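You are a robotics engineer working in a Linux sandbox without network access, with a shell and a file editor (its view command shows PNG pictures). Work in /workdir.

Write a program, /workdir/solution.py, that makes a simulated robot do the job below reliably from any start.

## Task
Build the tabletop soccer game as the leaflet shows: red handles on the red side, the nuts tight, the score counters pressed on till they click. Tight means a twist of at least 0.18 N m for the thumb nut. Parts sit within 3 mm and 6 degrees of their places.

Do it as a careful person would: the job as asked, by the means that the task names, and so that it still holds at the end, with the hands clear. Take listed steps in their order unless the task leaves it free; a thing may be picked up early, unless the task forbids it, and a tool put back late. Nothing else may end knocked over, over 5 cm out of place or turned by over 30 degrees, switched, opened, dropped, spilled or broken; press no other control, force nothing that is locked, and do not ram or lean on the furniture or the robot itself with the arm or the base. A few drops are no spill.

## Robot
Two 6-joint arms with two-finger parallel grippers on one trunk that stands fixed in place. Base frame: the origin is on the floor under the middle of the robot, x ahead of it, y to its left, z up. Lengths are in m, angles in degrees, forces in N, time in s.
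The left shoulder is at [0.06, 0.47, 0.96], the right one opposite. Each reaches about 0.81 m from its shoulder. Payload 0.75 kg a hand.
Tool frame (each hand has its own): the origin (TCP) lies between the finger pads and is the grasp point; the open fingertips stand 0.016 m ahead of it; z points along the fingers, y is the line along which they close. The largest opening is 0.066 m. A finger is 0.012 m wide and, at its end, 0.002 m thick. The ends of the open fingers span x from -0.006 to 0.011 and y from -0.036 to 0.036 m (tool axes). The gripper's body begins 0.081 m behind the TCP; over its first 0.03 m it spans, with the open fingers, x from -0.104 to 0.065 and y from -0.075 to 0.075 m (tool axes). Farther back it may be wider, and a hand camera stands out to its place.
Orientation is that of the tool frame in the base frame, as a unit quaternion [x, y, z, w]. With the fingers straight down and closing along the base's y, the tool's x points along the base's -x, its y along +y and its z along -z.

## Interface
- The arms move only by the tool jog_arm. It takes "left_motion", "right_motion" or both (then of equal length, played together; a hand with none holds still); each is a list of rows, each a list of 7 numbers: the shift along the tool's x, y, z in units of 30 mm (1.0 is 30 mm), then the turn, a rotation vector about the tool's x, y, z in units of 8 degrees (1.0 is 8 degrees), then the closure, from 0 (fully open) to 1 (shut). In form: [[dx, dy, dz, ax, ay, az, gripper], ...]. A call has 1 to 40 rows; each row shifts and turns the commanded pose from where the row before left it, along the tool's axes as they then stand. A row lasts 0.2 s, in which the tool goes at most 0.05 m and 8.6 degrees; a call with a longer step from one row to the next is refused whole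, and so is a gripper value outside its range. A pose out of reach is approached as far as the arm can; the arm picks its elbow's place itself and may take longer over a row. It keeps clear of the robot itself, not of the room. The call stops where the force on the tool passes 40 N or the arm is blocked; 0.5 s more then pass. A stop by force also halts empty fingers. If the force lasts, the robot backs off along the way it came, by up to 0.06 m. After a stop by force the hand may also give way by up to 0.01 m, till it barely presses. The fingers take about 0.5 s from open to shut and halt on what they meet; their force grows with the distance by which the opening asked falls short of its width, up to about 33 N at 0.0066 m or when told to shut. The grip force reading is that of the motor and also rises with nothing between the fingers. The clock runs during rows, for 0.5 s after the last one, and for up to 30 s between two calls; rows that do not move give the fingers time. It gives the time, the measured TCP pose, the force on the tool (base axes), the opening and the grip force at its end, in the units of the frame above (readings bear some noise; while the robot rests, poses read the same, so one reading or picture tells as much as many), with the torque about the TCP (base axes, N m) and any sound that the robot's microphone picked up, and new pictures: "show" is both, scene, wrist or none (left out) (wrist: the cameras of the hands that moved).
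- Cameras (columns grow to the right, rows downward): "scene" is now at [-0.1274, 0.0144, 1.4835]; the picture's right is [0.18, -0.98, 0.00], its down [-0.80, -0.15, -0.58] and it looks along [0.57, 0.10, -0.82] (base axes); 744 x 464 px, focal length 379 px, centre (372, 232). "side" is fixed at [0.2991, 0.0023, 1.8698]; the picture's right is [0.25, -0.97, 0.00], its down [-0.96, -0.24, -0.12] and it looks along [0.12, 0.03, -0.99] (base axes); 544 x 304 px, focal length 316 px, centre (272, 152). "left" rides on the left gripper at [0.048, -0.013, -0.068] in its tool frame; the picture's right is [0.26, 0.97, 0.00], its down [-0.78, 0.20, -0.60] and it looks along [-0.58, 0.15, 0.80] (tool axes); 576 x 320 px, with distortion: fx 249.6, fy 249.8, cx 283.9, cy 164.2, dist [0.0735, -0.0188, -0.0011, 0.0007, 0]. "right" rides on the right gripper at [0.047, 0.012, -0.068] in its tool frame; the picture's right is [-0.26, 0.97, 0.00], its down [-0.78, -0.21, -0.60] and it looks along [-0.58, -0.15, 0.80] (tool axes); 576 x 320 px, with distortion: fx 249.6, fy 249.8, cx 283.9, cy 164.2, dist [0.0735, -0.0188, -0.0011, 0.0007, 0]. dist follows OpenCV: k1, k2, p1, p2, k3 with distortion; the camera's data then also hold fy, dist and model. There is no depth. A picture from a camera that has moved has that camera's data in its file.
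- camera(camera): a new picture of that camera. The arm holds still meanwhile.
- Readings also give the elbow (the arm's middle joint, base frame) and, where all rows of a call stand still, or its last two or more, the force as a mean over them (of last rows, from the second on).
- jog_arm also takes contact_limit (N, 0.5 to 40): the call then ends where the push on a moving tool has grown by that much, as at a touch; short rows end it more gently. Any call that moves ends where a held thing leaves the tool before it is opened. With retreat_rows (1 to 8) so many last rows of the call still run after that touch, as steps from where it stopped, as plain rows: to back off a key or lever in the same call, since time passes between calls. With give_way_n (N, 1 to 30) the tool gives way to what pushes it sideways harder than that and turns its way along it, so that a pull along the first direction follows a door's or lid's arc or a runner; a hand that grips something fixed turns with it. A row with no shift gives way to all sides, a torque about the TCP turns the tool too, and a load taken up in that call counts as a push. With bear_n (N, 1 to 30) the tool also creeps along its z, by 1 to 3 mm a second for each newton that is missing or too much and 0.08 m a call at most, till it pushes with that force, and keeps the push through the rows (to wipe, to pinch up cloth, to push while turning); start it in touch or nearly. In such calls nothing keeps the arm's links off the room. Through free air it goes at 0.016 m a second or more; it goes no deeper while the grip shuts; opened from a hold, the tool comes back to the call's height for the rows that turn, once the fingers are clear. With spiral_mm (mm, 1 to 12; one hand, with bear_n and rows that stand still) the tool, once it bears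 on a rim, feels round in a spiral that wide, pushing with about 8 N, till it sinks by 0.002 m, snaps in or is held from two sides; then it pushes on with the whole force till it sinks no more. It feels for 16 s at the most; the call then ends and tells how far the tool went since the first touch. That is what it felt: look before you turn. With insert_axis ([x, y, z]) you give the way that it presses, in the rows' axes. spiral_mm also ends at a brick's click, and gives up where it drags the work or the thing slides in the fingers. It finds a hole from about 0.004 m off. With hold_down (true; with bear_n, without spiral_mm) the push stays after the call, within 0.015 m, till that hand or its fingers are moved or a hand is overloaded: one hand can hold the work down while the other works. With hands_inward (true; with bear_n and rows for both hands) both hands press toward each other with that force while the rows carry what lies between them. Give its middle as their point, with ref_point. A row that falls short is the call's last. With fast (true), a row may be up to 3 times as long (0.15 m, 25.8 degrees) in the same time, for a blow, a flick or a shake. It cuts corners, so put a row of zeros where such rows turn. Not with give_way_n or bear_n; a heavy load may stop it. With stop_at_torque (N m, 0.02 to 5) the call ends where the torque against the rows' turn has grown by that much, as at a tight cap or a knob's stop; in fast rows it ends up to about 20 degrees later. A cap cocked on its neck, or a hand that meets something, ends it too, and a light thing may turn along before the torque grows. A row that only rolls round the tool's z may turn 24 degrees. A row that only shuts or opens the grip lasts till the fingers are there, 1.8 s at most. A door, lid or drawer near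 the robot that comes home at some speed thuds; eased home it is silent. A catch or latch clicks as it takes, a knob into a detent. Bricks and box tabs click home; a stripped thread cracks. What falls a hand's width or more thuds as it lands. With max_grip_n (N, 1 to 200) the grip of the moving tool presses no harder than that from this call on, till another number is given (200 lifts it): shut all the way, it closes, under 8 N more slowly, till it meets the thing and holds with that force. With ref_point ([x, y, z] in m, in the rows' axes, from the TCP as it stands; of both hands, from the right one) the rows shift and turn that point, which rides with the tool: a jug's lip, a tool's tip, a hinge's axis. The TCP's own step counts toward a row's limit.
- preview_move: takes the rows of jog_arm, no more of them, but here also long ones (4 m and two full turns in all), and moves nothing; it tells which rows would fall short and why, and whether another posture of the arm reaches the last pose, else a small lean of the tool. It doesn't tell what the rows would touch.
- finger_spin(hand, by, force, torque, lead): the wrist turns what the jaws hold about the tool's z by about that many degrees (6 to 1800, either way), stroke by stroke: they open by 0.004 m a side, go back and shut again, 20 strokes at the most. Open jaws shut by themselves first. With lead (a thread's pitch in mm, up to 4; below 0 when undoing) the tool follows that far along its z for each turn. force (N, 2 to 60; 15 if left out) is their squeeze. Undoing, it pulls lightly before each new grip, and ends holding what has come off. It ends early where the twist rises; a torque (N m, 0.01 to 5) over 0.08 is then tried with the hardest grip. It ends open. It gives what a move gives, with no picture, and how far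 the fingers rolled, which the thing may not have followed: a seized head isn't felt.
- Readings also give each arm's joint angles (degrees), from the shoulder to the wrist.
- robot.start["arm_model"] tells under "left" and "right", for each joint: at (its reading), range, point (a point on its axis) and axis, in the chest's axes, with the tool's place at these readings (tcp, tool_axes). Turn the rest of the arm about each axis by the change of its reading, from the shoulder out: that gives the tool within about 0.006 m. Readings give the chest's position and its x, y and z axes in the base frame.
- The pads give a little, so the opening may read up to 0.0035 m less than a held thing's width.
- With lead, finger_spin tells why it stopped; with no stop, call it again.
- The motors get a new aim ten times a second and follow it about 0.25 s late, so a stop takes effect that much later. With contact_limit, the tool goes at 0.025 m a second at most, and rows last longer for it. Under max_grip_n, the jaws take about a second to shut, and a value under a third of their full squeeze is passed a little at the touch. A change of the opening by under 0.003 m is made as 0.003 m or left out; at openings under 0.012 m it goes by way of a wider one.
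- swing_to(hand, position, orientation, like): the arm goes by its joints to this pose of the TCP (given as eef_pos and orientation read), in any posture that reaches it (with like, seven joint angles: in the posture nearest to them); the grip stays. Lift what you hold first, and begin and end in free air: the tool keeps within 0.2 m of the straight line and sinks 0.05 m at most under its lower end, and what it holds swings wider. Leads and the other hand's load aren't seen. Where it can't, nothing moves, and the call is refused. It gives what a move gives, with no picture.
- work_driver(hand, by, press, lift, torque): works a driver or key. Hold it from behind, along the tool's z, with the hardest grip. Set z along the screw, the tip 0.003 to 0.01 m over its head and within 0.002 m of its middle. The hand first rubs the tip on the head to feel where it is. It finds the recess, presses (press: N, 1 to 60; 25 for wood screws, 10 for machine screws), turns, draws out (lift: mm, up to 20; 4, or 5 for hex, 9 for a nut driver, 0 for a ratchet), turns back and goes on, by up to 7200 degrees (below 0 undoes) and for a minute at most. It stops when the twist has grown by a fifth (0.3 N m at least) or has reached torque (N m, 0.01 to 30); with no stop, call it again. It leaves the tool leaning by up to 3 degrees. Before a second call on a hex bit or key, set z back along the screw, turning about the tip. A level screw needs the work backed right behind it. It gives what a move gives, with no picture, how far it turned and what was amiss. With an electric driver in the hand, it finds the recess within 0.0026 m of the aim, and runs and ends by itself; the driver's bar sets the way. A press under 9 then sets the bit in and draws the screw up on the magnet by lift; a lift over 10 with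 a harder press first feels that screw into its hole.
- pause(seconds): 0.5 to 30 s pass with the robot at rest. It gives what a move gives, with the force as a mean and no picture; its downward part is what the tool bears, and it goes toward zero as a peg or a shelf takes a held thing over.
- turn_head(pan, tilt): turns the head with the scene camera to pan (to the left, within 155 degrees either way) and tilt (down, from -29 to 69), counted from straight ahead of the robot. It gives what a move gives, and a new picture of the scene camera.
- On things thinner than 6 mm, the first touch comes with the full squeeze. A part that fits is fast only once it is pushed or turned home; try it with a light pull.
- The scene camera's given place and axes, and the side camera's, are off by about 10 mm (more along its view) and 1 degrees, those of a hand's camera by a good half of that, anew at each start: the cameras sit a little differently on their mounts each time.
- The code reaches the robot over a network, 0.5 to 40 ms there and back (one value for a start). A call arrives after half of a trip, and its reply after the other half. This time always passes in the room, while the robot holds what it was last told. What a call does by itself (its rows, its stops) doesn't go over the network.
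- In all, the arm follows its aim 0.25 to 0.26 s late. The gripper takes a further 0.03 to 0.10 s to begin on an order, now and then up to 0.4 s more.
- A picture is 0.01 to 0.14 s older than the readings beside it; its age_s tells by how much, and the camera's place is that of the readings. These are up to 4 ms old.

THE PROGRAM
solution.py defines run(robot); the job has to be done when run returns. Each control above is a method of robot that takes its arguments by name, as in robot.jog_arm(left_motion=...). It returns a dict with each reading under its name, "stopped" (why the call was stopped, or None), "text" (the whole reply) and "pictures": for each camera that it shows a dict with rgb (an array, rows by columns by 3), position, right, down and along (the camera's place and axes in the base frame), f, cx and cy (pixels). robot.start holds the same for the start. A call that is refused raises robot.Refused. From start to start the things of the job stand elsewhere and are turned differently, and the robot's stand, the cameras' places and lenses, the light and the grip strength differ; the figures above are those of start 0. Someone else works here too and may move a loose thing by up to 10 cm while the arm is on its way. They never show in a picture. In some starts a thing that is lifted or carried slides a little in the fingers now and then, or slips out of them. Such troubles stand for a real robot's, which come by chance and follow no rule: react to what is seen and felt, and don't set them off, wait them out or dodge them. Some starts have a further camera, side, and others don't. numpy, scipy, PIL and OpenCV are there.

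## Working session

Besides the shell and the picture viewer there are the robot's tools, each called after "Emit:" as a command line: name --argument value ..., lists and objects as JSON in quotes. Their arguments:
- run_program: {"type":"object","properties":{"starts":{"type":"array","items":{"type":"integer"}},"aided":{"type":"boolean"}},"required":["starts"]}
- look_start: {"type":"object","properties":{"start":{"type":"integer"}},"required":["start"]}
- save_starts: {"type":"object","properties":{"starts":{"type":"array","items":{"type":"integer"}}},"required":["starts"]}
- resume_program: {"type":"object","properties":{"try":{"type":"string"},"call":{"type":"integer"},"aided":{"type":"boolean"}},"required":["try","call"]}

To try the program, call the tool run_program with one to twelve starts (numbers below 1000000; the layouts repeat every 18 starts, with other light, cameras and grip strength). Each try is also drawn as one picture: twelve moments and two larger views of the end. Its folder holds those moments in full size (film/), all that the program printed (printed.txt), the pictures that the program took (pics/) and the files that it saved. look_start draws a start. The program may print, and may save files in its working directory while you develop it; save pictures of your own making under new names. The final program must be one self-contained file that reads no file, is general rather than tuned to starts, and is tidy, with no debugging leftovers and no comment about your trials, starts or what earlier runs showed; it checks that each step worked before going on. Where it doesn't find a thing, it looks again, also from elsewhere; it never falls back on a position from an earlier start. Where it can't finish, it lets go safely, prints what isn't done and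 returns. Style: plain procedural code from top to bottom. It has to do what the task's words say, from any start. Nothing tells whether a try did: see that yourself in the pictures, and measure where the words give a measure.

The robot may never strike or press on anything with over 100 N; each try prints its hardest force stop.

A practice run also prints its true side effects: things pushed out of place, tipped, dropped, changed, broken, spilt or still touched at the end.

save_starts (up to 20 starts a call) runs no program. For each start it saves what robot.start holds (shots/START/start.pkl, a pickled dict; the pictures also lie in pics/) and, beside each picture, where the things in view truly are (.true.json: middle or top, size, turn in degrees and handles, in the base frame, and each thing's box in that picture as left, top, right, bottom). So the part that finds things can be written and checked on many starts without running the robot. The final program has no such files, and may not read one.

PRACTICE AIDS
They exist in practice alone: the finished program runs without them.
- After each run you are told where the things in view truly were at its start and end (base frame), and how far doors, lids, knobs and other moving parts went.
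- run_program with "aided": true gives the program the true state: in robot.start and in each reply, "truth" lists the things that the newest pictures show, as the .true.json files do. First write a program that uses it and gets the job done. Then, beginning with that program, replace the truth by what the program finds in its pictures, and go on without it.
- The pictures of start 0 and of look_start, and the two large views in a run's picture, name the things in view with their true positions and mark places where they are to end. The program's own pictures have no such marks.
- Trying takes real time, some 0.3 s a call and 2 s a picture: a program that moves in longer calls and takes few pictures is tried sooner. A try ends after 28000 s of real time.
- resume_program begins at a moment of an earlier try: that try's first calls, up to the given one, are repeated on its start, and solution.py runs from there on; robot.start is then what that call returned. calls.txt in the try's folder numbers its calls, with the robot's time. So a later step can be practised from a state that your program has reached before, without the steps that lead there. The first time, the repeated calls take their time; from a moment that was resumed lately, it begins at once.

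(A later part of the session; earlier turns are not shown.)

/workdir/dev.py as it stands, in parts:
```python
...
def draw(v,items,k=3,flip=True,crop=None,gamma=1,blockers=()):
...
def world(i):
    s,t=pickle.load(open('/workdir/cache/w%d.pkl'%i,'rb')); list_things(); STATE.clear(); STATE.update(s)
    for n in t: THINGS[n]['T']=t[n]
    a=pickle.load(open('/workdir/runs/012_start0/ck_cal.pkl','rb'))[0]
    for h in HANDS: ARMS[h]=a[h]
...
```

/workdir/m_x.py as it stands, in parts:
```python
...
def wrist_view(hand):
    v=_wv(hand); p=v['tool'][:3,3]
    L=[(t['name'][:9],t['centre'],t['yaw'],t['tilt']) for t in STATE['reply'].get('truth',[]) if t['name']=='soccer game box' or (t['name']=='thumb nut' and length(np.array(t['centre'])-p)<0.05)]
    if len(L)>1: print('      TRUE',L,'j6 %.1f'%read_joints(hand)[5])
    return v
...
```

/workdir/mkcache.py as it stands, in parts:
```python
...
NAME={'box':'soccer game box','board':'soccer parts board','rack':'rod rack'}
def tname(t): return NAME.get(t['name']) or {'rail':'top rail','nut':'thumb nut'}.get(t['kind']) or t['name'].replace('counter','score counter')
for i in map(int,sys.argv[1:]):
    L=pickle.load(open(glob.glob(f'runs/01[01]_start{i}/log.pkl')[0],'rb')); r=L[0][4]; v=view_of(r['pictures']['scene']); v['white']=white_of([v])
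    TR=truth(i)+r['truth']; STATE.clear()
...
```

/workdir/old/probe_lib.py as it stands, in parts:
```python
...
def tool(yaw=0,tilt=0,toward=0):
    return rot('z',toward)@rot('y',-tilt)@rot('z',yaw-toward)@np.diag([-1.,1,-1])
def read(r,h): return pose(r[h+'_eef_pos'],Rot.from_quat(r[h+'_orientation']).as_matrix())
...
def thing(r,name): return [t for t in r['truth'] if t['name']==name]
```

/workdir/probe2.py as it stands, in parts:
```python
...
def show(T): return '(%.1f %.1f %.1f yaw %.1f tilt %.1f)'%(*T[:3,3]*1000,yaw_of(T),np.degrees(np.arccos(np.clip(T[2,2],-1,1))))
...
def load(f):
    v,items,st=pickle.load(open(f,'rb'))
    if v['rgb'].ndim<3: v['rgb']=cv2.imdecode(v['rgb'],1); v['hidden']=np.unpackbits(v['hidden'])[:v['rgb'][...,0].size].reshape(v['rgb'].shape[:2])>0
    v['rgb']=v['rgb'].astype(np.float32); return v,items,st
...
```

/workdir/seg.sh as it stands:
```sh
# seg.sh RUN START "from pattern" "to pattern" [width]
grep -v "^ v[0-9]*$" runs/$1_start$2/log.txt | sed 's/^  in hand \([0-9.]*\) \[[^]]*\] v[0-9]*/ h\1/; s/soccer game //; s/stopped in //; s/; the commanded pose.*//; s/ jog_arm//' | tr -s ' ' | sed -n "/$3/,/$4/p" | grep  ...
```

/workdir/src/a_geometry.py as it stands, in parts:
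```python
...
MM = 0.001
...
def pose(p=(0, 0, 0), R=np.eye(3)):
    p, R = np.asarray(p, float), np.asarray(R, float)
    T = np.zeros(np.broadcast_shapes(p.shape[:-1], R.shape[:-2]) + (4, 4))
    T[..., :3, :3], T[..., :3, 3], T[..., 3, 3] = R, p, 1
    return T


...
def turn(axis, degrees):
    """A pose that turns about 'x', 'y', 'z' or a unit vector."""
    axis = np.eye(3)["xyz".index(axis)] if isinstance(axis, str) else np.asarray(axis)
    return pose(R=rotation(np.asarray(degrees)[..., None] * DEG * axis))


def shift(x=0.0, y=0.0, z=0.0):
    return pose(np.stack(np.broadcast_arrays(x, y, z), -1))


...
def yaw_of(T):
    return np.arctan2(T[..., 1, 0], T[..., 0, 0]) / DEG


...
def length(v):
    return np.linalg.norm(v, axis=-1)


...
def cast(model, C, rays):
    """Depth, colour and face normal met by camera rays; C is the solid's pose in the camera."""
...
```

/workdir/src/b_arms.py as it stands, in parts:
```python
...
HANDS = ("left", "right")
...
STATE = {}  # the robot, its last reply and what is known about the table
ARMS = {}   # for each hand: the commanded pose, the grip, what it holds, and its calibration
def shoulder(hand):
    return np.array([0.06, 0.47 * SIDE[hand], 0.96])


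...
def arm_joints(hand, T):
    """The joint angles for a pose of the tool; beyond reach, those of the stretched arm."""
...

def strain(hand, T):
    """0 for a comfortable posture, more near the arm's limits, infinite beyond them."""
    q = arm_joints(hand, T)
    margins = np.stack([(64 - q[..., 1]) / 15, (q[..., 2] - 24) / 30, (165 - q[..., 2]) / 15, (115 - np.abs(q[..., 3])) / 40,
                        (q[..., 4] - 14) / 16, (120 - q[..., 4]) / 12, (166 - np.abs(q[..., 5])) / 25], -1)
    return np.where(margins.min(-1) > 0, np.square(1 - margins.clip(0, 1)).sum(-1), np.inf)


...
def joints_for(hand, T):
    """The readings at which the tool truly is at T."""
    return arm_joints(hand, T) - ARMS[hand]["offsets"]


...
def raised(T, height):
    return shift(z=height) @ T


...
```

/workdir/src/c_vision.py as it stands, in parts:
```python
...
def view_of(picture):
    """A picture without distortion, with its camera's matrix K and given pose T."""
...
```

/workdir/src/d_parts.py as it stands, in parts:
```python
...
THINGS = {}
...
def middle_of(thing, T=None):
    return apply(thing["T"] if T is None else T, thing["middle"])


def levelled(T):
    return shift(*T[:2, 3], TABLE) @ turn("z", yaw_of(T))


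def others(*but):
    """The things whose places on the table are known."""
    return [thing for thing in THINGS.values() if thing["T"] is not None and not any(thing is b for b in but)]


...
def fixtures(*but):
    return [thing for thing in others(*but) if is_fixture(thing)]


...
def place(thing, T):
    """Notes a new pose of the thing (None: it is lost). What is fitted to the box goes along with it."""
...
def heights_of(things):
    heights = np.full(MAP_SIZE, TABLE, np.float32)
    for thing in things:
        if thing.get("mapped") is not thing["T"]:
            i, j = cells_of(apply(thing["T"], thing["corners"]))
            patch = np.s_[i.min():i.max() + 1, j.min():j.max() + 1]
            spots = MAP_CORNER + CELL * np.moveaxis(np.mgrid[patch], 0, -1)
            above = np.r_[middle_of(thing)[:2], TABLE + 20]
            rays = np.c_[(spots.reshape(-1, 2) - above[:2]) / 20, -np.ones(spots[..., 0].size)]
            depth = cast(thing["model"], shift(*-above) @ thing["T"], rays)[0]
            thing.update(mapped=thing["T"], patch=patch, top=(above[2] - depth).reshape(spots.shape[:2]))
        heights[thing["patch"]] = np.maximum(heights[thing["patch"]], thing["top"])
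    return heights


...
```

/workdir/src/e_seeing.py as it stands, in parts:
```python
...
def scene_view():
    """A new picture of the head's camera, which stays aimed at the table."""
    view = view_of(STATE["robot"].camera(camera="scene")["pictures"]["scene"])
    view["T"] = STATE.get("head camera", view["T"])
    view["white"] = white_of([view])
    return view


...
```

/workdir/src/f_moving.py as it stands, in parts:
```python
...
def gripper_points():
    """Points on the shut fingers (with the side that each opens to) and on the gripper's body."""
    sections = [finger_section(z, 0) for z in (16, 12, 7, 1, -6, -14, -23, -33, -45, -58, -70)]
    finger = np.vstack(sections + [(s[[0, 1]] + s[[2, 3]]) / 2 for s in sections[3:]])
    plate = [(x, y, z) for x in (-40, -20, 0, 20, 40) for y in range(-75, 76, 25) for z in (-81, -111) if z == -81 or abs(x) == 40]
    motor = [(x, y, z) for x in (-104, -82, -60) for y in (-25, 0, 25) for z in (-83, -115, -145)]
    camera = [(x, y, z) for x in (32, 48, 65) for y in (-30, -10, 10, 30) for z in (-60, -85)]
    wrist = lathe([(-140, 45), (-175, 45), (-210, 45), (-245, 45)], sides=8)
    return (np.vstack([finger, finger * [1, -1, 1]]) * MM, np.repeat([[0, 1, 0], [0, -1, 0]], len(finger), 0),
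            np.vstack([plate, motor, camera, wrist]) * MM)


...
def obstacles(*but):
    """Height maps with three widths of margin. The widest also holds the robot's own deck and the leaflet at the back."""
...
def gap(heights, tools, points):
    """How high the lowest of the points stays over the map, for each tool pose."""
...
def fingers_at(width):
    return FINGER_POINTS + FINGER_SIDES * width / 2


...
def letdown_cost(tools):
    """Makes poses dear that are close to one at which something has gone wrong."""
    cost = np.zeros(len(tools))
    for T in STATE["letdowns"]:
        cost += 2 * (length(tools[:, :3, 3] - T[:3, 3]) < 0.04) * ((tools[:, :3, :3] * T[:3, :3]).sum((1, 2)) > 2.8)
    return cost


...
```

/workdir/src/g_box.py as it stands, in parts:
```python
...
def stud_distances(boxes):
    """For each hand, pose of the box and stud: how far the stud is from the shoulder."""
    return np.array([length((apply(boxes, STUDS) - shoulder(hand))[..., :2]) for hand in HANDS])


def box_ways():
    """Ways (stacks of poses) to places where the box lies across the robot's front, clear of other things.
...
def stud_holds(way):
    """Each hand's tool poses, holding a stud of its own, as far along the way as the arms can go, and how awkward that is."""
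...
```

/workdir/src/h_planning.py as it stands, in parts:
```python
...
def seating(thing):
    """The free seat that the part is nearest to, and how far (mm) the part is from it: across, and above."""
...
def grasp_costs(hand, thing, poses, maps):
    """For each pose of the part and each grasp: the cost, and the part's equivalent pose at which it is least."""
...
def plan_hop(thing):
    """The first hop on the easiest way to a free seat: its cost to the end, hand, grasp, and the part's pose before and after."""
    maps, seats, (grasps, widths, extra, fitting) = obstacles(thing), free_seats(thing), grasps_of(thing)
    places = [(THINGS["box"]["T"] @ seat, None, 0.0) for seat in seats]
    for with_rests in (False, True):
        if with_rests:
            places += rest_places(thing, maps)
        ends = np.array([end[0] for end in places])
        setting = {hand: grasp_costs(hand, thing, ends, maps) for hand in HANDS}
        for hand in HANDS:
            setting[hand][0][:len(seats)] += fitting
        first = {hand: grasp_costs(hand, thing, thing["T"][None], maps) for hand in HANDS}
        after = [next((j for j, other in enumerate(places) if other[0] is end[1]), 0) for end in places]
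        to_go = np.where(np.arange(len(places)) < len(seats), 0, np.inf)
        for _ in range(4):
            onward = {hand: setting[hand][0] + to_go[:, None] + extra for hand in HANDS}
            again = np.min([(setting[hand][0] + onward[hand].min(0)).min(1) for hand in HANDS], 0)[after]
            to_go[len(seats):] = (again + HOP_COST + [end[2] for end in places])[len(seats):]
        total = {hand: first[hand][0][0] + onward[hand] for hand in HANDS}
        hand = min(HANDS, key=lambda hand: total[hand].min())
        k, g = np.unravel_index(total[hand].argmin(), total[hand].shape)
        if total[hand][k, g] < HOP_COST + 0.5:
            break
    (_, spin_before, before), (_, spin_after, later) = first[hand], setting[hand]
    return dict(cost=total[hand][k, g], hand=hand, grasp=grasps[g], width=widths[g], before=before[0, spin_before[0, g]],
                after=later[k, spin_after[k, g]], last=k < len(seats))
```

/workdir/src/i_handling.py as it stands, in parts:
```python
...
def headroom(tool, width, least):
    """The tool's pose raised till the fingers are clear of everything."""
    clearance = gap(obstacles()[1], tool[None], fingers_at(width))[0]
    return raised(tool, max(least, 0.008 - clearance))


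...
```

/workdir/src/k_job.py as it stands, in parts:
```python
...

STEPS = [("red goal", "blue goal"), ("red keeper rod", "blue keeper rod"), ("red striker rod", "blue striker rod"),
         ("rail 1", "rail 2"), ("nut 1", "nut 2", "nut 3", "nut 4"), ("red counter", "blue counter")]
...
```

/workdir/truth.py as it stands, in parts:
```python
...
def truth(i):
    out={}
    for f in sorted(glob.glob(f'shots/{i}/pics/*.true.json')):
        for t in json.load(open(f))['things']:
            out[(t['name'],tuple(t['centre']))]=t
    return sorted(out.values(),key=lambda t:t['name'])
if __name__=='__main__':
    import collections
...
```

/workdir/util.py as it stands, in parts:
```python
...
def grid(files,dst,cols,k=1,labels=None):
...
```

```bash
cd /workdir && sh seg.sh 037 9 "checkpoint nut_1" "checkpoint nut_4" 110 | grep -E "stroke|twist|nut (left|right)|TRUE [0-9]* box|^nut|stopped" | head -70; echo; sh seg.sh 037 1 "checkpoint nut_3" "checkpoint nut_1" 110 | grep -E "stroke|twist|nut (left|right)|TRUE [0-9]* box|^nut|stopped" | head -70
```

```text
 stroke 14 0.0257 [-9.2, -12.6, 2.1] -0.01 [-0.2 -0.4 -0.4 0.1 0.1 0.4]
 nut left 30 1.61 (483.7 4.5 826.5 yaw 71.1 tilt 1.8)
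 stroke 31 0.0257 [-15.7, 11.7, 2.4] -0.14 [-0. -0.4 -0.8 0.4 0. -0.1]
 nut left 30 1.71 (484.9 3.7 826.1 yaw 71.1 tilt 1.3)
 stroke 31 0.0257 [-13.5, 9.4, -1.1] -0.1 [ 0.6 2. -6.2 0.7 -0.3 -0.3]
 nut left 30 1.7 (487.4 6.2 826.2 yaw 71.1 tilt 1.8)
 stroke 31 0.0257 [-16.0, 11.3, 1.8] -0.06 [-0.8 -0.7 2.3 0. -0.1 0. ]
 nut left 30 1.67 (487.7 6.0 825.7 yaw 71.1 tilt 1.6)
 stroke 31 0.0254 [-14.4, 10.3, 0.0] -0.02 [ 0.1 0.6 -4.1 0.5 -0.4 0.1]
 nut left 30 1.62 (488.9 5.6 825.3 yaw 71.1 tilt 1.4)
 stroke 30 0.0254 [-14.9, 10.5, -0.1] -0.08 [-1.9 2.3 -8.5 0.9 -0.1 -0.1]
 nut left 30 1.59 (488.0 8.0 825.1 yaw 71.1 tilt 1.5)
nut 4: the arm was stopped: row 3 (left hand): the held thing left the tool
 nut left 30 1.57 (490.5 7.0 824.7 yaw 71.1 tilt 1.9)
 stroke 30 0.0254 [-16.2, 11.0, 1.2] -0.15 [-3.3 -0.6 -2.2 0.6 0. -0.3]
 nut left 30 1.6 (489.2 7.9 824.4 yaw 71.2 tilt 1.3)
 stroke 31 0.0254 [-14.2, 8.7, -0.2] -0.11 [-2.3 -1.2 -0.5 0.2 -0.2 0.4]
 nut left 30 1.63 (489.0 8.2 824.1 yaw 71.2 tilt 1.3)
 stroke 31 0.0254 [-14.4, 9.1, 0.1] -0.11 [-0.5 1.7 -6.6 0.4 -0.4 0. ]
 nut left 30 1.59 (489.5 9.5 824.0 yaw 71.2 tilt 1.5)
 stroke 31 0.0254 [-15.3, 10.7, 2.5] -0.11 [-1.1 -0.5 -0.2 0.2 -0.4 -0.4]
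 nut left 30 1.6 (490.2 10.3 823.7 yaw 71.2 tilt 1.2)
 stroke 31 0.0254 [-16.0, 10.1, 0.6] -0.13 [-1.8 -1.1 -2.4 0.1 -0.4 -1. ]
 nut left 30 1.61 (490.3 10.5 822.9 yaw 71.2 tilt 0.9)
 twist [0.09 0.13 0.17 0.17 0.2 0.2 0.22 0.13] 0.0257 [-7.0, 9.6, 0.7]
 nut left 30 1.59 (489.9 10.4 823.0 yaw 71.2 tilt 1.2)
 stroke 31 0.0257 [-14.9, 11.1, -0.3] -0.11 [-2. -2.2 2.8 -0. -0.5 -0.8]
 nut left 30 1.64 (489.8 10.0 822.9 yaw 71.2 tilt 1.6)
 twist [0.06 0.08 0.15 0.14 0.21 0.16 0.2 0.21] 0.0261 [6.6, -10.3, 4.3]
 nut left 30 1.62 (489.8 9.8 823.3 yaw 71.2 tilt 1.6)
 stroke 31 0.0254 [-12.9, 8.5, 5.8] -0.06 [-0.8 -2.5 4.8 -0.7 -0.7 0.3]
 nut left 30 1.61 (490.5 8.2 822.3 yaw 71.2 tilt 1.1)
 twist [0.1 0.2 0.16 0.19 0.21 0.23 0.16 0.23] 0.0257 [4.1, -3.0, -2.5]
 nut left 30 1.67 (490.2 8.5 822.1 yaw 71.2 tilt 1.2)
 twist [0.12 0.08 0.11 0.16 0.11 0.15 0.22 0.15] 0.0257 [-6.7, 12.5, 0.2]
 nut left 30 1.63 (489.1 8.2 822.5 yaw 71.2 tilt 1.2)
 twist [0.08 0.1 0.09 0.14 0.19 0.13 0.19 0.19] 0.0261 [2.0, -2.1, -1.0]
 nut left 30 1.61 (488.1 6.9 822.6 yaw 71.2 tilt 1.4)
 twist [0.1 0.12 0.1 0.09 0.08] 0.0254 [-5.1, 6.9, 0.2]
 stroke 31 0.0254 [-16.0, 11.9, 6.8] -0.09 [-1.4 -2.1 2. -0.5 -0.2 -0.1]
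 nut left 30 1.62 (488.3 5.9 822.2 yaw 71.2 tilt 1.0)
 twist [0.06 0.16 0.18 0.21 0.26 0.26 0.24 0.22] 0.0257 [-1.9, 1.8, -1.0]
 nut left 30 1.65 (488.6 6.1 822.0 yaw 71.2 tilt 1.0)
 twist [0.08 0.07 0.13 0.15 0.17 0.14 0.14 0.17] 0.0257 [-11.1, 15.0, 0.2]
 nut left 30 1.63 (488.1 7.4 822.0 yaw 71.2 tilt 1.3)
 twist [0.11 0.1 0.17 0.14 0.14 0.16 0.17 0.2 ] 0.0261 [1.0, -1.2, 0.7]
 nut left 30 1.59 (488.2 8.1 822.2 yaw 71.2 tilt 1.1)
 twist [0.06 0.06 0.09] 0.0254 [-0.6, -0.9, 0.2]
 stroke 31 0.0254 [-14.2, 8.7, 3.6] 0.06 [-1.5 -2.6 3.3 -0.7 -0.5 -0.1]
 nut left 30 1.67 (488.1 6.9 821.5 yaw 71.2 tilt 1.3)
 twist [0.06 0.13 0.14 0.14 0.19 0.21 0.22 0.3 ] 0.0257 [1.0, -1.3, 0.2]
 nut left 30 1.56 (487.9 8.6 821.6 yaw 71.2 tilt 1.2)
 twist [0.07 0.13 0.13 0.17 0.14 0.17 0.18 0.16] 0.0261 [-10.8, 18.5, 0.2]
 nut left 30 1.53 (486.8 7.7 821.7 yaw 71.2 tilt 1.5)
 twist [0.08 0.12 0.16 0.15 0.23 0.23 0.23 0.21] 0.0265 [5.8, -9.6, 0.9]

 stroke 16 0.0253 [-10.8, -9.5, 0.9] -0.07 [ 0.4 -0.8 0. -0.1 0.1 0.3]
 nut right 30 1.38 (566.4 -93.4 823.1 yaw -127.5 tilt 1.7)
 stroke 30 0.0254 [-11.7, -12.6, 4.2] -0.12 [ 0.5 -3.9 0.8 -0.1 0.1 -0.4]
 nut right 30 1.48 (564.9 -94.7 824.1 yaw -127.5 tilt 0.9)
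 TRUE 980 box [0.48 0.03 0.78] -91.0 0 moved 4
 stroke 31 0.0253 [-14.3, -12.7, 5.1] -0.11 [-0.5 -2.8 0.4 -0. 0.3 -0.5]
 nut right 30 1.32 (563.7 -95.8 824.0 yaw -127.5 tilt 0.3)
 stroke 32 0.0252 [-9.8, -12.0, 2.8] -0.13 [ 0.3 -2.9 -2.3 0. 0.3 -0.3]
 nut right 30 1.43 (562.6 -96.7 823.8 yaw -127.5 tilt 0.7)
 stroke 32 0.0253 [-6.6, -10.4, 0.9] -0.04 [ 1.4 -2.2 0.3 0.1 -0.5 -0.4]
 nut right 30 1.48 (562.2 -97.3 823.5 yaw -127.6 tilt 0.9)
 stroke 32 0.0256 [-7.6, -10.7, 1.2] -0.01 [ 0.6 -1.9 0.4 0. -0.2 0.2]
 nut right 30 1.44 (561.7 -97.6 823.1 yaw -127.6 tilt 0.8)
 stroke 32 0.0258 [-11.4, -12.6, 0.6] -0.11 [-0.1 -1.5 -1.3 0.3 -0. -0.6]
 nut right 30 1.42 (561.0 -97.6 822.5 yaw -127.6 tilt 0.8)
 twist [0.11 0.18 0.16 0.21 0.22 0.2 0.24 0.2 ] 0.0263 [-3.0, -1.4, -0.1]
 nut right 30 1.35 (560.5 -98.6 822.9 yaw -127.5 tilt 0.8)
 twist [0.1 0.14 0.22 0.23 0.22 0.2 0.2 0.23] 0.0258 [2.7, 1.6, 0.2]
 nut right 25 1.37 (560.4 -98.0 822.1 yaw -127.5 tilt 2.0)
 twist [0.09 0.08 0.07] 0.0257 [-4.9, -2.8, 0.5]
 stroke 31 0.0256 [-12.9, -12.8, 2.1] -0.01 [ 2.6 -2. 0.9 0.3 -0.5 -0.5]
 nut right 25 1.4 (560.9 -98.4 822.3 yaw -127.5 tilt 1.9)
 twist [0.1 0.18 0.1 0.12 0.17 0.15 0.19 0.18] 0.026 [-12.1, -7.0, -6.1]
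 nut right 25 1.37 (560.2 -98.9 822.4 yaw -127.5 tilt 1.8)
 twist [0.09 0.12 0.13 0.15 0.05 0.19 0.15 0.2 ] 0.0262 [4.8, 2.0, -1.0]
 nut right 25 1.43 (559.1 -99.7 822.5 yaw -127.6 tilt 1.7)
 twist [0.08 0.14 0.16 0.17 0.17 0.2 0.13 0.18] 0.0254 [-4.4, -1.7, 0.0]
 nut right 25 1.42 (559.5 -99.9 822.6 yaw -127.6 tilt 1.5)
 twist [0.12 0.09 0.1 0.1 0.11 0.14 0.12 0.17] 0.0257 [8.7, 5.2, 1.7]
 stroke 32 0.0254 [-9.2, -11.5, 0.7] 0.0 [ 2.3 -1.1 2.1 0.6 -0.2 0.1]
 nut right 25 1.44 (559.9 -100.1 822.4 yaw -127.6 tilt 1.6)
 twist [0.08 0.1 0.1 0.13 0.13 0.09 0.15 0.15] 0.0258 [-3.6, -2.2, 0.3]
 nut right 25 1.51 (559.4 -100.8 822.4 yaw -127.6 tilt 1.6)
 twist [0.12 0.1 0.12 0.11 0.11 0.16 0.21 0.11] 0.026 [-10.3, -5.2, -0.1]
 TRUE 1159 box [0.47 0.03 0.78] -92.0 0 moved 4
 nut right 25 1.42 (557.9 -101.3 822.3 yaw -127.6 tilt 1.2)
 twist [0.1 0.11 0.08 0.15 0.15 0.11 0.14 0.15] 0.0254 [-10.9, -4.9, -0.2]
 nut right 25 1.46 (556.1 -102.4 822.1 yaw -127.6 tilt 1.2)
 twist [0.08 0.1 0.12 0.13 0.1 0.13 0.15 0.11] 0.0259 [1.5, 1.0, -0.2]
 stroke 33 0.0258 [-9.7, -9.5, 4.3] 0.08 [ 1.1 -0.9 1.3 0.3 -0.4 0.5]
 nut right 25 1.43 (556.5 -102.7 822.0 yaw -127.6 tilt 1.0)
 twist [0.12 0.1 0.09 0.09 0.11 0.14 0.15 0.12] 0.0258 [-2.7, -0.8, 0.2]
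 nut right 25 1.45 (556.3 -102.3 821.8 yaw -127.6 tilt 1.0)
 twist [0.11 0.15 0.16 0.18 0.2 0.18 0.18 0.22] 0.0254 [6.5, 3.4, 0.3]
 nut right 25 1.38 (555.9 -102.7 821.7 yaw -127.6 tilt 1.1)
 twist [0.07 0.16 0.16 0.16 0.16 0.16 0.13 0.2 ] 0.0262 [-0.6, 0.1, 0.2]
 nut right 25 1.39 (555.5 -103.3 821.3 yaw -127.6 tilt 1.0)
 twist [0.1 0.13 0.14 0.15 0.13 0.07 0.1 0.18] 0.0259 [-10.1, -4.1, 0.2]
 stroke 34 0.0254 [-9.5, -10.7, 2.1] 0.07 [ 1.4 -0.9 1.4 0.6 -0.3 -0.2]
 nut right 25 1.4 (555.9 -103.3 821.5 yaw -127.6 tilt 1.0)
 twist [0.11 0.08 0.07] 0.0254 [6.5, 3.2, -0.1]
 stroke 34 0.0254 [-8.7, -10.5, -1.1] 0.11 [ 1.4 -0.8 1.1 0.7 -0.5 0.6]
 nut right 25 1.4 (556.5 -103.5 821.1 yaw -127.6 tilt 1.2)
 twist [0.05 0.12 0.14 0.12 0.13 0.19 0.17 0.15] 0.0262 [6.3, 3.7, 0.4]
 nut right 25 1.51 (557.3 -102.9 820.9 yaw -127.6 tilt 0.9)
 twist [0.06 0.11 0.08 0.13 0.1 0.16 0.15 0.13] 0.0259 [1.7, 0.8, 0.3]
 nut right 25 1.43 (555.8 -104.5 821.4 yaw -127.6 tilt 1.2)
 twist [0.14 0.1 0.02 0.13 0.14 0.12 0.17 0.2 ] 0.0254 [6.8, 2.8, 1.4]
 nut right 25 1.44 (554.9 -104.5 821.2 yaw -127.6 tilt 1.2)
 twist [0.1 0.07 0.09 0.15 0.12 0.12 0.14 0.15] 0.026 [-8.1, -3.8, 0.3]
 stroke 34 0.0258 [-9.5, -11.2, 3.1] 0.03 [ 1. -0.3 1. 0.4 -0.5 0.4]
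 nut right 25 1.44 (555.3 -104.1 820.7 yaw -127.6 tilt 1.0)
 twist [0.08 0.09 0.06] 0.0253 [2.0, 1.4, 2.3]
 stroke 34 0.0252 [-11.7, -13.1, 3.4] 0.04 [ 1.8 -0.7 2.1 0.4 -0.5 -0.1]
 nut right 25 1.37 (556.0 -104.2 820.5 yaw -127.6 tilt 1.2)
 twist [0.1 0.2 0.16 0.16 0.19 0.19 0.13 0.19] 0.026 [6.8, 2.9, 0.6]
 nut right 25 1.35 (555.8 -103.8 819.9 yaw -127.6 tilt 1.1)
 twist [0.13 0.15 0.14 0.18 0.09 0.12 0.18 0.15] 0.0262 [-5.7, -2.1, -0.6]
 nut right 25 1.4 (555.6 -104.6 820.1 yaw -127.6 tilt 1.0)
 twist [0.13 0.12 0.12 0.17 0.23 0.16 0.22 0.22] 0.0257 [-0.5, -0.4, -0.1]
```

```bash
cd /workdir && python - <<'EOF'
import re
def sub(path, old, new, count=1):
    s=open(path).read(); assert s.count(old)>=1, (path, old[:60]); assert count!=1 or s.count(old)==1, (path, old[:60], s.count(old))
    open(path,'w').write(s.replace(old,new))
# reach
sub('src/a_geometry.py' if 'def strain' in open('src/a_geometry.py').read() else 'src/b_arms.py', '''    q = arm_joints(hand, T)
    margins = np.stack([(64 - q[..., 1]) / 15,''','''    q = joints_for(hand, T)
    margins = np.stack([(68.5 - q[..., 1]) / 18,''')
# memory
sub('src/d_parts.py','''            depth = cast(thing["model"], shift(*-above) @ thing["T"], rays)[0]
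''','''            depth = np.concatenate([cast(thing["model"], shift(*-above) @ thing["T"], part)[0] for part in np.array_split(rays, len(rays) // 2000 + 1)])
''')
# body points swept back along the fingers
sub('src/f_moving.py','''for z in (-81, -111) if z == -81 or abs(x) == 40]''','''for z in (-81, -111, -141) if z == -81 or abs(x) == 40]''')
sub('src/f_moving.py','''for z in (-83, -115, -145)]''','''for z in (-83, -115, -145, -175)]''')
sub('src/f_moving.py','''for z in (-60, -85)]''','''for z in (-60, -85, -110)]''')
sub('src/i_handling.py','''    """The tool's pose raised till the fingers are clear of everything."""
    clearance = gap(obstacles()[1], tool[None], fingers_at(width))[0]
    return raised(tool, max(least, 0.008 - clearance))
''','''    """The tool's pose drawn back along the fingers, at least so far, till they are clear of everything."""
    tools = tool @ shift(z=-np.arange(least, 0.16, 2 * MM))
    return tools[np.r_[gap(obstacles()[1], tools[:-1], fingers_at(width)) > 0.008, True].argmax()]
''')
# planning from a pose that is not sunk into its support
sub('src/h_planning.py','''    places = [(THINGS["box"]["T"] @ seat, None, 0.0) for seat in seats]
''','''    start = raised(thing["T"], np.clip(-gap(heights_of(fixtures()), thing["T"][None], thing["corners"])[0], 0, 2.5 * MM))
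    places = [(THINGS["box"]["T"] @ seat, None, 0.0) for seat in seats]
''')
sub('src/h_planning.py','''grasp_costs(hand, thing, thing["T"][None], maps) for hand in HANDS}''','''grasp_costs(hand, thing, start[None], maps) for hand in HANDS}''')
EOF
cat > t_plan.py <<'EOF'
from dev import *
from truth import truth
import resource
ORDER=[n for s in STEPS for n in s]
def tilt(T): return round(np.degrees(np.arccos(min(1,-T[2,2]))))
def setup(i):
    world(i); STATE['letdowns']=[]
    for h in HANDS: ARMS[h]['offsets']=np.zeros(6)
    TR=truth(i)
    nuts=[np.array(t['centre']) for t in TR if t['name']=='thumb nut' and t['tilt']<5]
    tilted=[np.array(t['centre']) for t in TR if t['name']=='thumb nut' and t['tilt']>=5]
    for k in range(4):
        t=THINGS['nut %d'%(k+1)]
        t['T']=pose(nuts[k]-[0,0,.0075]) if k<len(nuts) else None
    for n in ORDER:
        t=THINGS[n]
        if t['kind'] in('nut','rail') or t['T'] is None: continue
        c=[np.array(x['centre']) for x in TR if x['name']==n.replace('counter','score counter')]
        if not c: continue
        d=c[0]-middle_of(t)
        if length(d)>.02: t['T']=None; print('  (lost %s)'%n,end='')
        elif t['kind']!='rod': t['T']=pose(d)@t['T']
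    for n in ('board','rack'): t=THINGS[n]; t['T']=levelled(t['T'])
    options=[(cost,way,*stud_holds(way)) for cost,way in box_ways()]
    if options: place(THINGS['box'],min(options,key=lambda o:o[0]+.3*o[2])[1][-1])
if __name__=='__main__':
  for i in map(int,sys.argv[1:]):
    setup(i); out=[]; t0=time.time()
    print(i,'box',show(THINGS['box']['T']),'studs',stud_distances(THINGS['box']['T']).min(0).round(3))
    for n in ORDER:
        t=THINGS[n]
        if t['T'] is None: continue
        s=''
        for hop in range(4):
            p=plan_hop(t)
            if not np.isfinite(p['cost']): s+=' FAIL %.3f'%min(length((middle_of(t)-shoulder(h))[:2]) for h in HANDS); t['T']=None; break
            s+=' %s%d/%d'%(p['hand'][0].upper(),tilt(p['before']@p['grasp']),tilt(p['after']@p['grasp']))+('(%.1f)'%p['cost'] if hop==0 else '')+('!side' if t['kind']=='goal' and p['width']<.02 else '')
            t['T']=p['after']
            if p['last']: t.update(fitted=True,seat=seating(t)[0]); break
            if t['kind']=='rail' and abs(t['T'][2,2])<.9: t['T']=shift(*t['T'][:2,3],t['T'][2,3]-.009)@turn('z',yaw_of(t['T']))
        out.append(''.join(w[0] for w in n.split())+s)
    print('   %.0fs'%(time.time()-t0),' | '.join(out),flush=True)
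  print('rss',resource.getrusage(0).ru_maxrss//1024)
EOF
export OMP_NUM_THREADS=1 OPENBLAS_NUM_THREADS=1; (python t_plan.py 0 1 2 3 4 5 6 7 8 > /tmp/p1.txt 2>&1 & python t_plan.py 9 10 11 12 13 14 15 16 17 > /tmp/p2.txt 2>&1; wait); cat /tmp/p1.txt /tmp/p2.txt
```

```text
0 box (479.0 80.0 740.0 yaw 74.0 tilt 0.0) studs [0.62 0.55 0.61 0.45]
   2s rg R21/20(0.3) | bg R20/20(2.9) L10/10 | rkr L30/30(0.6) | bkr L9/0(0.1) | rsr L10/10(0.2) | bsr L11/10(0.1) | r1 R19/0(6.3) R15/15 | r2 R20/15(5.0) | n1 R15/15(1.5) | n2 R10/10(0.8) | n3 R10/10(3.1) L0/0 | rc R35/50(4.9) R0/0 | bc R42/50(6.3) L0/0
  (lost red goal)1 box (467.0 20.0 740.0 yaw -90.0 tilt 0.0) studs [0.46 0.59 0.49 0.61]
   4s bg R4/0(0.0) | rkr L9/0(0.1) | bkr L31/33(2.2) | rsr L21/20(0.7) | bsr L13/18(1.7) | r1 R22/15(0.6) | r2 R19/15(3.3) | n1 R0/0(-0.0) | n2 R10/10(0.6) | n3 R10/10(2.8) L0/0 | n4 R40/40(17.7) L5/5 | rc R21/30(3.6) L0/0 | bc R11/10(8.3) R30/60 R0/0
  (lost red goal)2 box (376.0 70.0 740.0 yaw -90.0 tilt 0.0) studs [0.36 0.48 0.48 0.57]
   3s bg R9/10(0.1) | rkr L9/0(0.1) | bkr L22/20(0.4) | rsr L0/0(0.0) | bsr FAIL 0.345 | r1 R23/15(1.4) | n1 R30/30(3.5) R0/0 | n2 R5/5(0.1) | n3 R15/15(5.8) L0/0 | rc R4/10(8.3) L10/10 L0/0 | bc R10/0(9.3) R40/50 R0/0
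3 box (396.0 40.0 740.0 yaw 82.0 tilt 0.0) studs [0.55 0.46 0.54 0.4 ]
   3s rg R11/10(0.1) | bg R1/0(2.5) L0/0 | rkr L23/20(1.0) | bkr L4/0(0.0) | rsr L3/0(0.0) | bsr L10/10(0.1) | r1 R31/15(2.6) | r2 R28/15(6.0) | n1 R5/5(0.4) | n2 R0/0(-0.0) | rc R28/40(27.6) R0/0 R40/50 R10/10 | bc R44/50(6.3) L0/0
  (lost red counter)4 box (369.0 30.0 740.0 yaw -90.0 tilt 0.0) studs [0.39 0.5  0.44 0.54]
   3s rg R12/10(2.6) L0/0 | bg R4/0(0.0) | rkr L4/0(0.0) | bkr L12/18(0.6) | rsr L3/0(0.0) | bsr L2/0(0.0) | r1 R26/15(1.0) | r2 R15/15(1.1) | n1 R15/15(1.4) | n2 R0/0(0.2) | n3 R20/20(3.1) | n4 R0/0(3.4) L0/0 | bc R2/0(0.0)
5 box (333.0 150.0 740.0 yaw -90.0 tilt 0.0) studs [0.27 0.4  0.48 0.57]
   4s rg R28/30(3.1) L0/0 | bg R4/0(0.0) | rkr L8/0(0.1) | bkr L10/0(0.2) | rsr L3/0(0.0) | bsr L2/0(0.0) | r1 R12/15(0.2) | r2 R15/15(0.2) | n1 R20/20(2.9) | n2 R15/15(1.6) | n3 R20/20(3.3) L0/0 | n4 R20/20(3.3) L0/0 | rc R38/50(5.1) L0/0 | bc R10/0(9.0) R40/50 L0/0
6 box (371.0 210.0 740.0 yaw -90.0 tilt 0.0) studs [0.27 0.41 0.45 0.55]
   4s rg R30/30(3.1) L0/0 | bg R31/30(0.7) | rkr L9/0(0.1) | bkr L0/0(0.0) | rsr L3/0(0.0) | bsr L1/0(0.0) | r1 R28/46(8.5) R15/15 | r2 R33/30(6.2) | n1 R40/40(6.6) R5/5 | n2 R15/15(3.0) L5/5 | n3 R10/10(2.8) L5/5 | rc R6/0(3.5) L10/10 | bc L36/60(6.6) L0/0
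7 box (331.0 170.0 740.0 yaw -90.0 tilt 0.0) studs [0.26 0.39 0.47 0.55]
   3s rg R27/30(3.0) L0/0 | bg R4/0(0.0) | rkr L2/0(0.0) | bkr L2/0(0.0) | rsr L4/0(0.0) | bsr L2/0(0.0) | r1 R22/15(1.8) | r2 R6/0(4.8) R20/20 | n1 R20/20(2.5) | n2 R10/10(1.1) | n3 R5/5(2.6) L0/0 | n4 R15/15(2.8) L0/0 | rc R3/0(8.6) L40/50 L0/0 | bc R40/40(4.2) R0/0
8 box (377.0 20.0 740.0 yaw 90.0 tilt 0.0) studs [0.54 0.43 0.51 0.4 ]
   2s rg R10/10(0.1) | bg R7/0(2.6) L0/0 | rkr L28/25(1.4) | bkr L9/0(0.2) | rsr L4/0(0.0) | bsr L10/10(0.1) | r1 R30/15(3.5) | r2 R18/15(0.4) | n1 R10/10(1.2) | n2 R0/0(-0.0) | n3 R20/20(2.6) | rc R4/0(0.2) | bc R39/50(4.5) L10/10
rss 206
9 box (417.0 120.0 740.0 yaw -90.0 tilt 0.0) studs [0.36 0.49 0.54 0.64]
   6s rg R38/40(4.1) L0/0 | bg R4/0(0.1) | rkr L8/0(0.1) | bkr L11/10(0.1) | rsr L4/0(0.0) | bsr L0/0(0.0) | r1 R30/15(6.5) | r2 R22/20(2.4) | n1 R40/40(4.6) R0/0 | n2 R20/20(3.3) | n3 R40/40(4.3) L5/5 | n4 R40/40(4.3) L5/5 | rc R5/0(9.1) R40/50 L10/10 | bc R7/0(8.2) R40/50 R0/0
  (lost blue goal)10 box (417.0 20.0 740.0 yaw -90.0 tilt 0.0) studs [0.43 0.55 0.46 0.57]
   2s rg R18/20(2.7) L0/0 | rkr L7/0(0.1) | bkr L22/25(1.2) | rsr L20/20(0.3) | bsr L6/10(0.1) | r1 R19/15(0.4) | r2 R16/15(0.6) | n1 R10/10(1.0) | n2 R0/0(0.1) | rc R4/10(14.2) R40/50 L20/20 | bc R32/60(5.8) R20/20
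11 box (379.0 50.0 740.0 yaw -90.0 tilt 0.0) studs [0.38 0.5  0.46 0.56]
   2s rg R6/0(2.6) L0/0 | bg R5/0(0.0) | rkr L7/0(0.1) | bkr L14/18(0.6) | rsr L2/0(0.0) | bsr L1/0(0.0) | r1 R25/15(0.9) | r2 R34/20(5.5) R15/15 | n1 R10/10(1.3) | n2 R0/0(0.0) | n3 R25/25(3.5) L5/5 | rc R21/20(12.4) R40/50 L10/10 | bc R44/50(5.2) R20/20
  (lost blue keeper rod)12 box (369.0 40.0 740.0 yaw 90.0 tilt 0.0) studs [0.55 0.45 0.49 0.38]
   3s rg R7/10(0.0) | bg R5/0(2.5) L0/0 | rkr L31/30(0.8) | rsr L2/0(0.0) | bsr L2/0(0.0) | r1 R22/15(3.8) | r2 R16/15(0.5) | n1 R15/15(1.5) | n2 R0/0(-0.0) | n3 R20/20(3.4) L5/5 | n4 R15/15(3.7) L5/5 | rc R15/50(29.0) R40/50 L20/20 R10/10 | bc R30/30(5.2) L10/10
13 box (419.0 70.0 740.0 yaw -90.0 tilt 0.0) studs [0.39 0.52 0.5  0.6 ]
   2s rg FAIL 0.641 | bg R1/0(0.0) | rkr L8/0(0.1) | bkr L30/30(0.7) | rsr L1/0(0.0) | bsr L2/0(0.0) | r1 R19/15(0.5) | r2 R20/15(0.5) | n1 R5/5(0.2) | n2 R10/10(0.5) | n3 R30/30(4.3) L10/10 | rc R3/10(10.6) R40/50 L10/10 | bc R2/0(0.0)
14 box (378.0 90.0 740.0 yaw -106.0 tilt 0.0) studs [0.36 0.52 0.51 0.55]
   2s rg R15/0(2.9) L0/0 | bg R2/0(0.0) | rkr L6/0(0.1) | bkr L13/10(0.1) | rsr L4/0(0.0) | bsr L10/10(0.1) | r1 R20/15(3.2) | r2 R18/15(0.9) | n1 R10/10(0.7) | n2 R0/0(0.0) | n3 R5/5(3.0) L0/0 | rc R44/40(5.2) L10/10 | bc R10/0(9.3) R40/50 R0/0
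15 box (369.0 30.0 740.0 yaw -90.0 tilt 0.0) studs [0.39 0.5  0.44 0.54]
   3s rg R8/10(2.6) L0/0 | bg R5/0(0.0) | rkr L4/0(0.0) | bkr L16/18(0.8) | rsr FAIL 0.415 | bsr L2/0(0.0) | r1 R18/0(4.1) R15/15 | r2 R27/15(3.7) | n1 R15/15(1.8) | n2 R5/5(0.2) | n3 R10/10(2.6) L0/0 | n4 R10/10(2.6) L0/0 | rc FAIL 0.346 | bc R35/40(4.1) R10/10
16 box (346.0 50.0 740.0 yaw -90.0 tilt 0.0) studs [0.36 0.47 0.45 0.54]
   3s rg R3/0(2.5) L0/0 | bg R1/0(0.0) | rkr L9/0(0.1) | bkr L23/20(0.4) | rsr L1/0(0.0) | bsr L0/0(0.0) | r1 R22/45(14.4) R15/15 | r2 R16/0(3.7) R15/15 | n1 R0/0(-0.0) | n2 R5/5(0.3) | n3 R20/20(3.3) L0/0 | rc R5/10(9.1) R40/50 L10/10 | bc R35/40(4.0) R0/0
  (lost red goal)17 box (472.0 90.0 740.0 yaw -106.0 tilt 0.0) studs [0.44 0.59 0.55 0.62]
   2s bg R3/0(0.0) | rkr L7/0(0.1) | bkr L20/20(0.4) | rsr L9/10(0.1) | bsr L11/10(0.3) | r1 R21/15(7.6) | r2 R17/15(0.9) | n1 R20/20(2.8) | n2 R40/40(4.6) L0/0 | n3 R15/15(1.3) | rc R19/20(10.5) R50/40 L0/0 | bc R5/0(1.5)
rss 205
```

```bash
cd /workdir && cat > t.py <<'EOF'
from t_plan import *
ims=[]
for i in (2,13,15,12):
    setup(i)
    L=pickle.load(open(glob.glob(f'runs/01[01]_start{i}/log.pkl')[0],'rb')); r=L[0][4]; v=view_of(r['pictures']['scene']); v['T']=STATE['head camera']
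    im=draw(v,[(t['model'],t['T']) for t in others()],2,flip=False,crop=(90,70,640,290))
    cv2.putText(im,str(i),(5,25),0,1,(0,255,0),2); ims.append(im)
    for t in truth(i)+r['truth']:
        if (i,t['name']) in ((2,'blue striker rod'),(13,'red goal'),(15,'red striker rod'),(15,'red score counter'),(12,'red score counter')): print(i,t['name'],t['centre'],t['yaw'],t['tilt'],show(THINGS[t['name'].replace('score ','')]['T']))
grid(ims,'v/v.png',1)
EOF
python t.py
```

```text
  (lost red goal)2 blue striker rod [0.398, 0.567, 0.748] 86.0 87 (368.9 568.6 750.6 yaw 106.4 tilt 82.2)
2 blue striker rod [0.398, 0.567, 0.748] 86.0 87 (368.9 568.6 750.6 yaw 106.4 tilt 82.2)
13 red goal [0.645, -0.207, 0.783] 35.0 0 (661.4 -193.6 748.7 yaw -141.0 tilt 3.5)
13 red goal [0.645, -0.207, 0.783] 35.0 0 (661.4 -193.6 748.7 yaw -141.0 tilt 3.5)
15 red score counter [0.317, -0.238, 0.755] -160.0 99 (323.2 -225.6 753.3 yaw -98.8 tilt 83.0)
15 red striker rod [0.415, 0.252, 0.753] 85.0 107 (434.1 239.0 750.5 yaw 54.4 tilt 92.9)
15 red striker rod [0.415, 0.252, 0.753] 85.0 107 (434.1 239.0 750.5 yaw 54.4 tilt 92.9)
15 red score counter [0.317, -0.238, 0.755] -160.0 99 (323.2 -225.6 753.3 yaw -98.8 tilt 83.0)
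  (lost blue keeper rod)12 red score counter [0.335, -0.181, 0.756] 127.0 90 (340.5 -183.4 768.6 yaw 156.0 tilt 154.5)
12 red score counter [0.335, -0.181, 0.756] 127.0 90 (340.5 -183.4 768.6 yaw 156.0 tilt 154.5)
```

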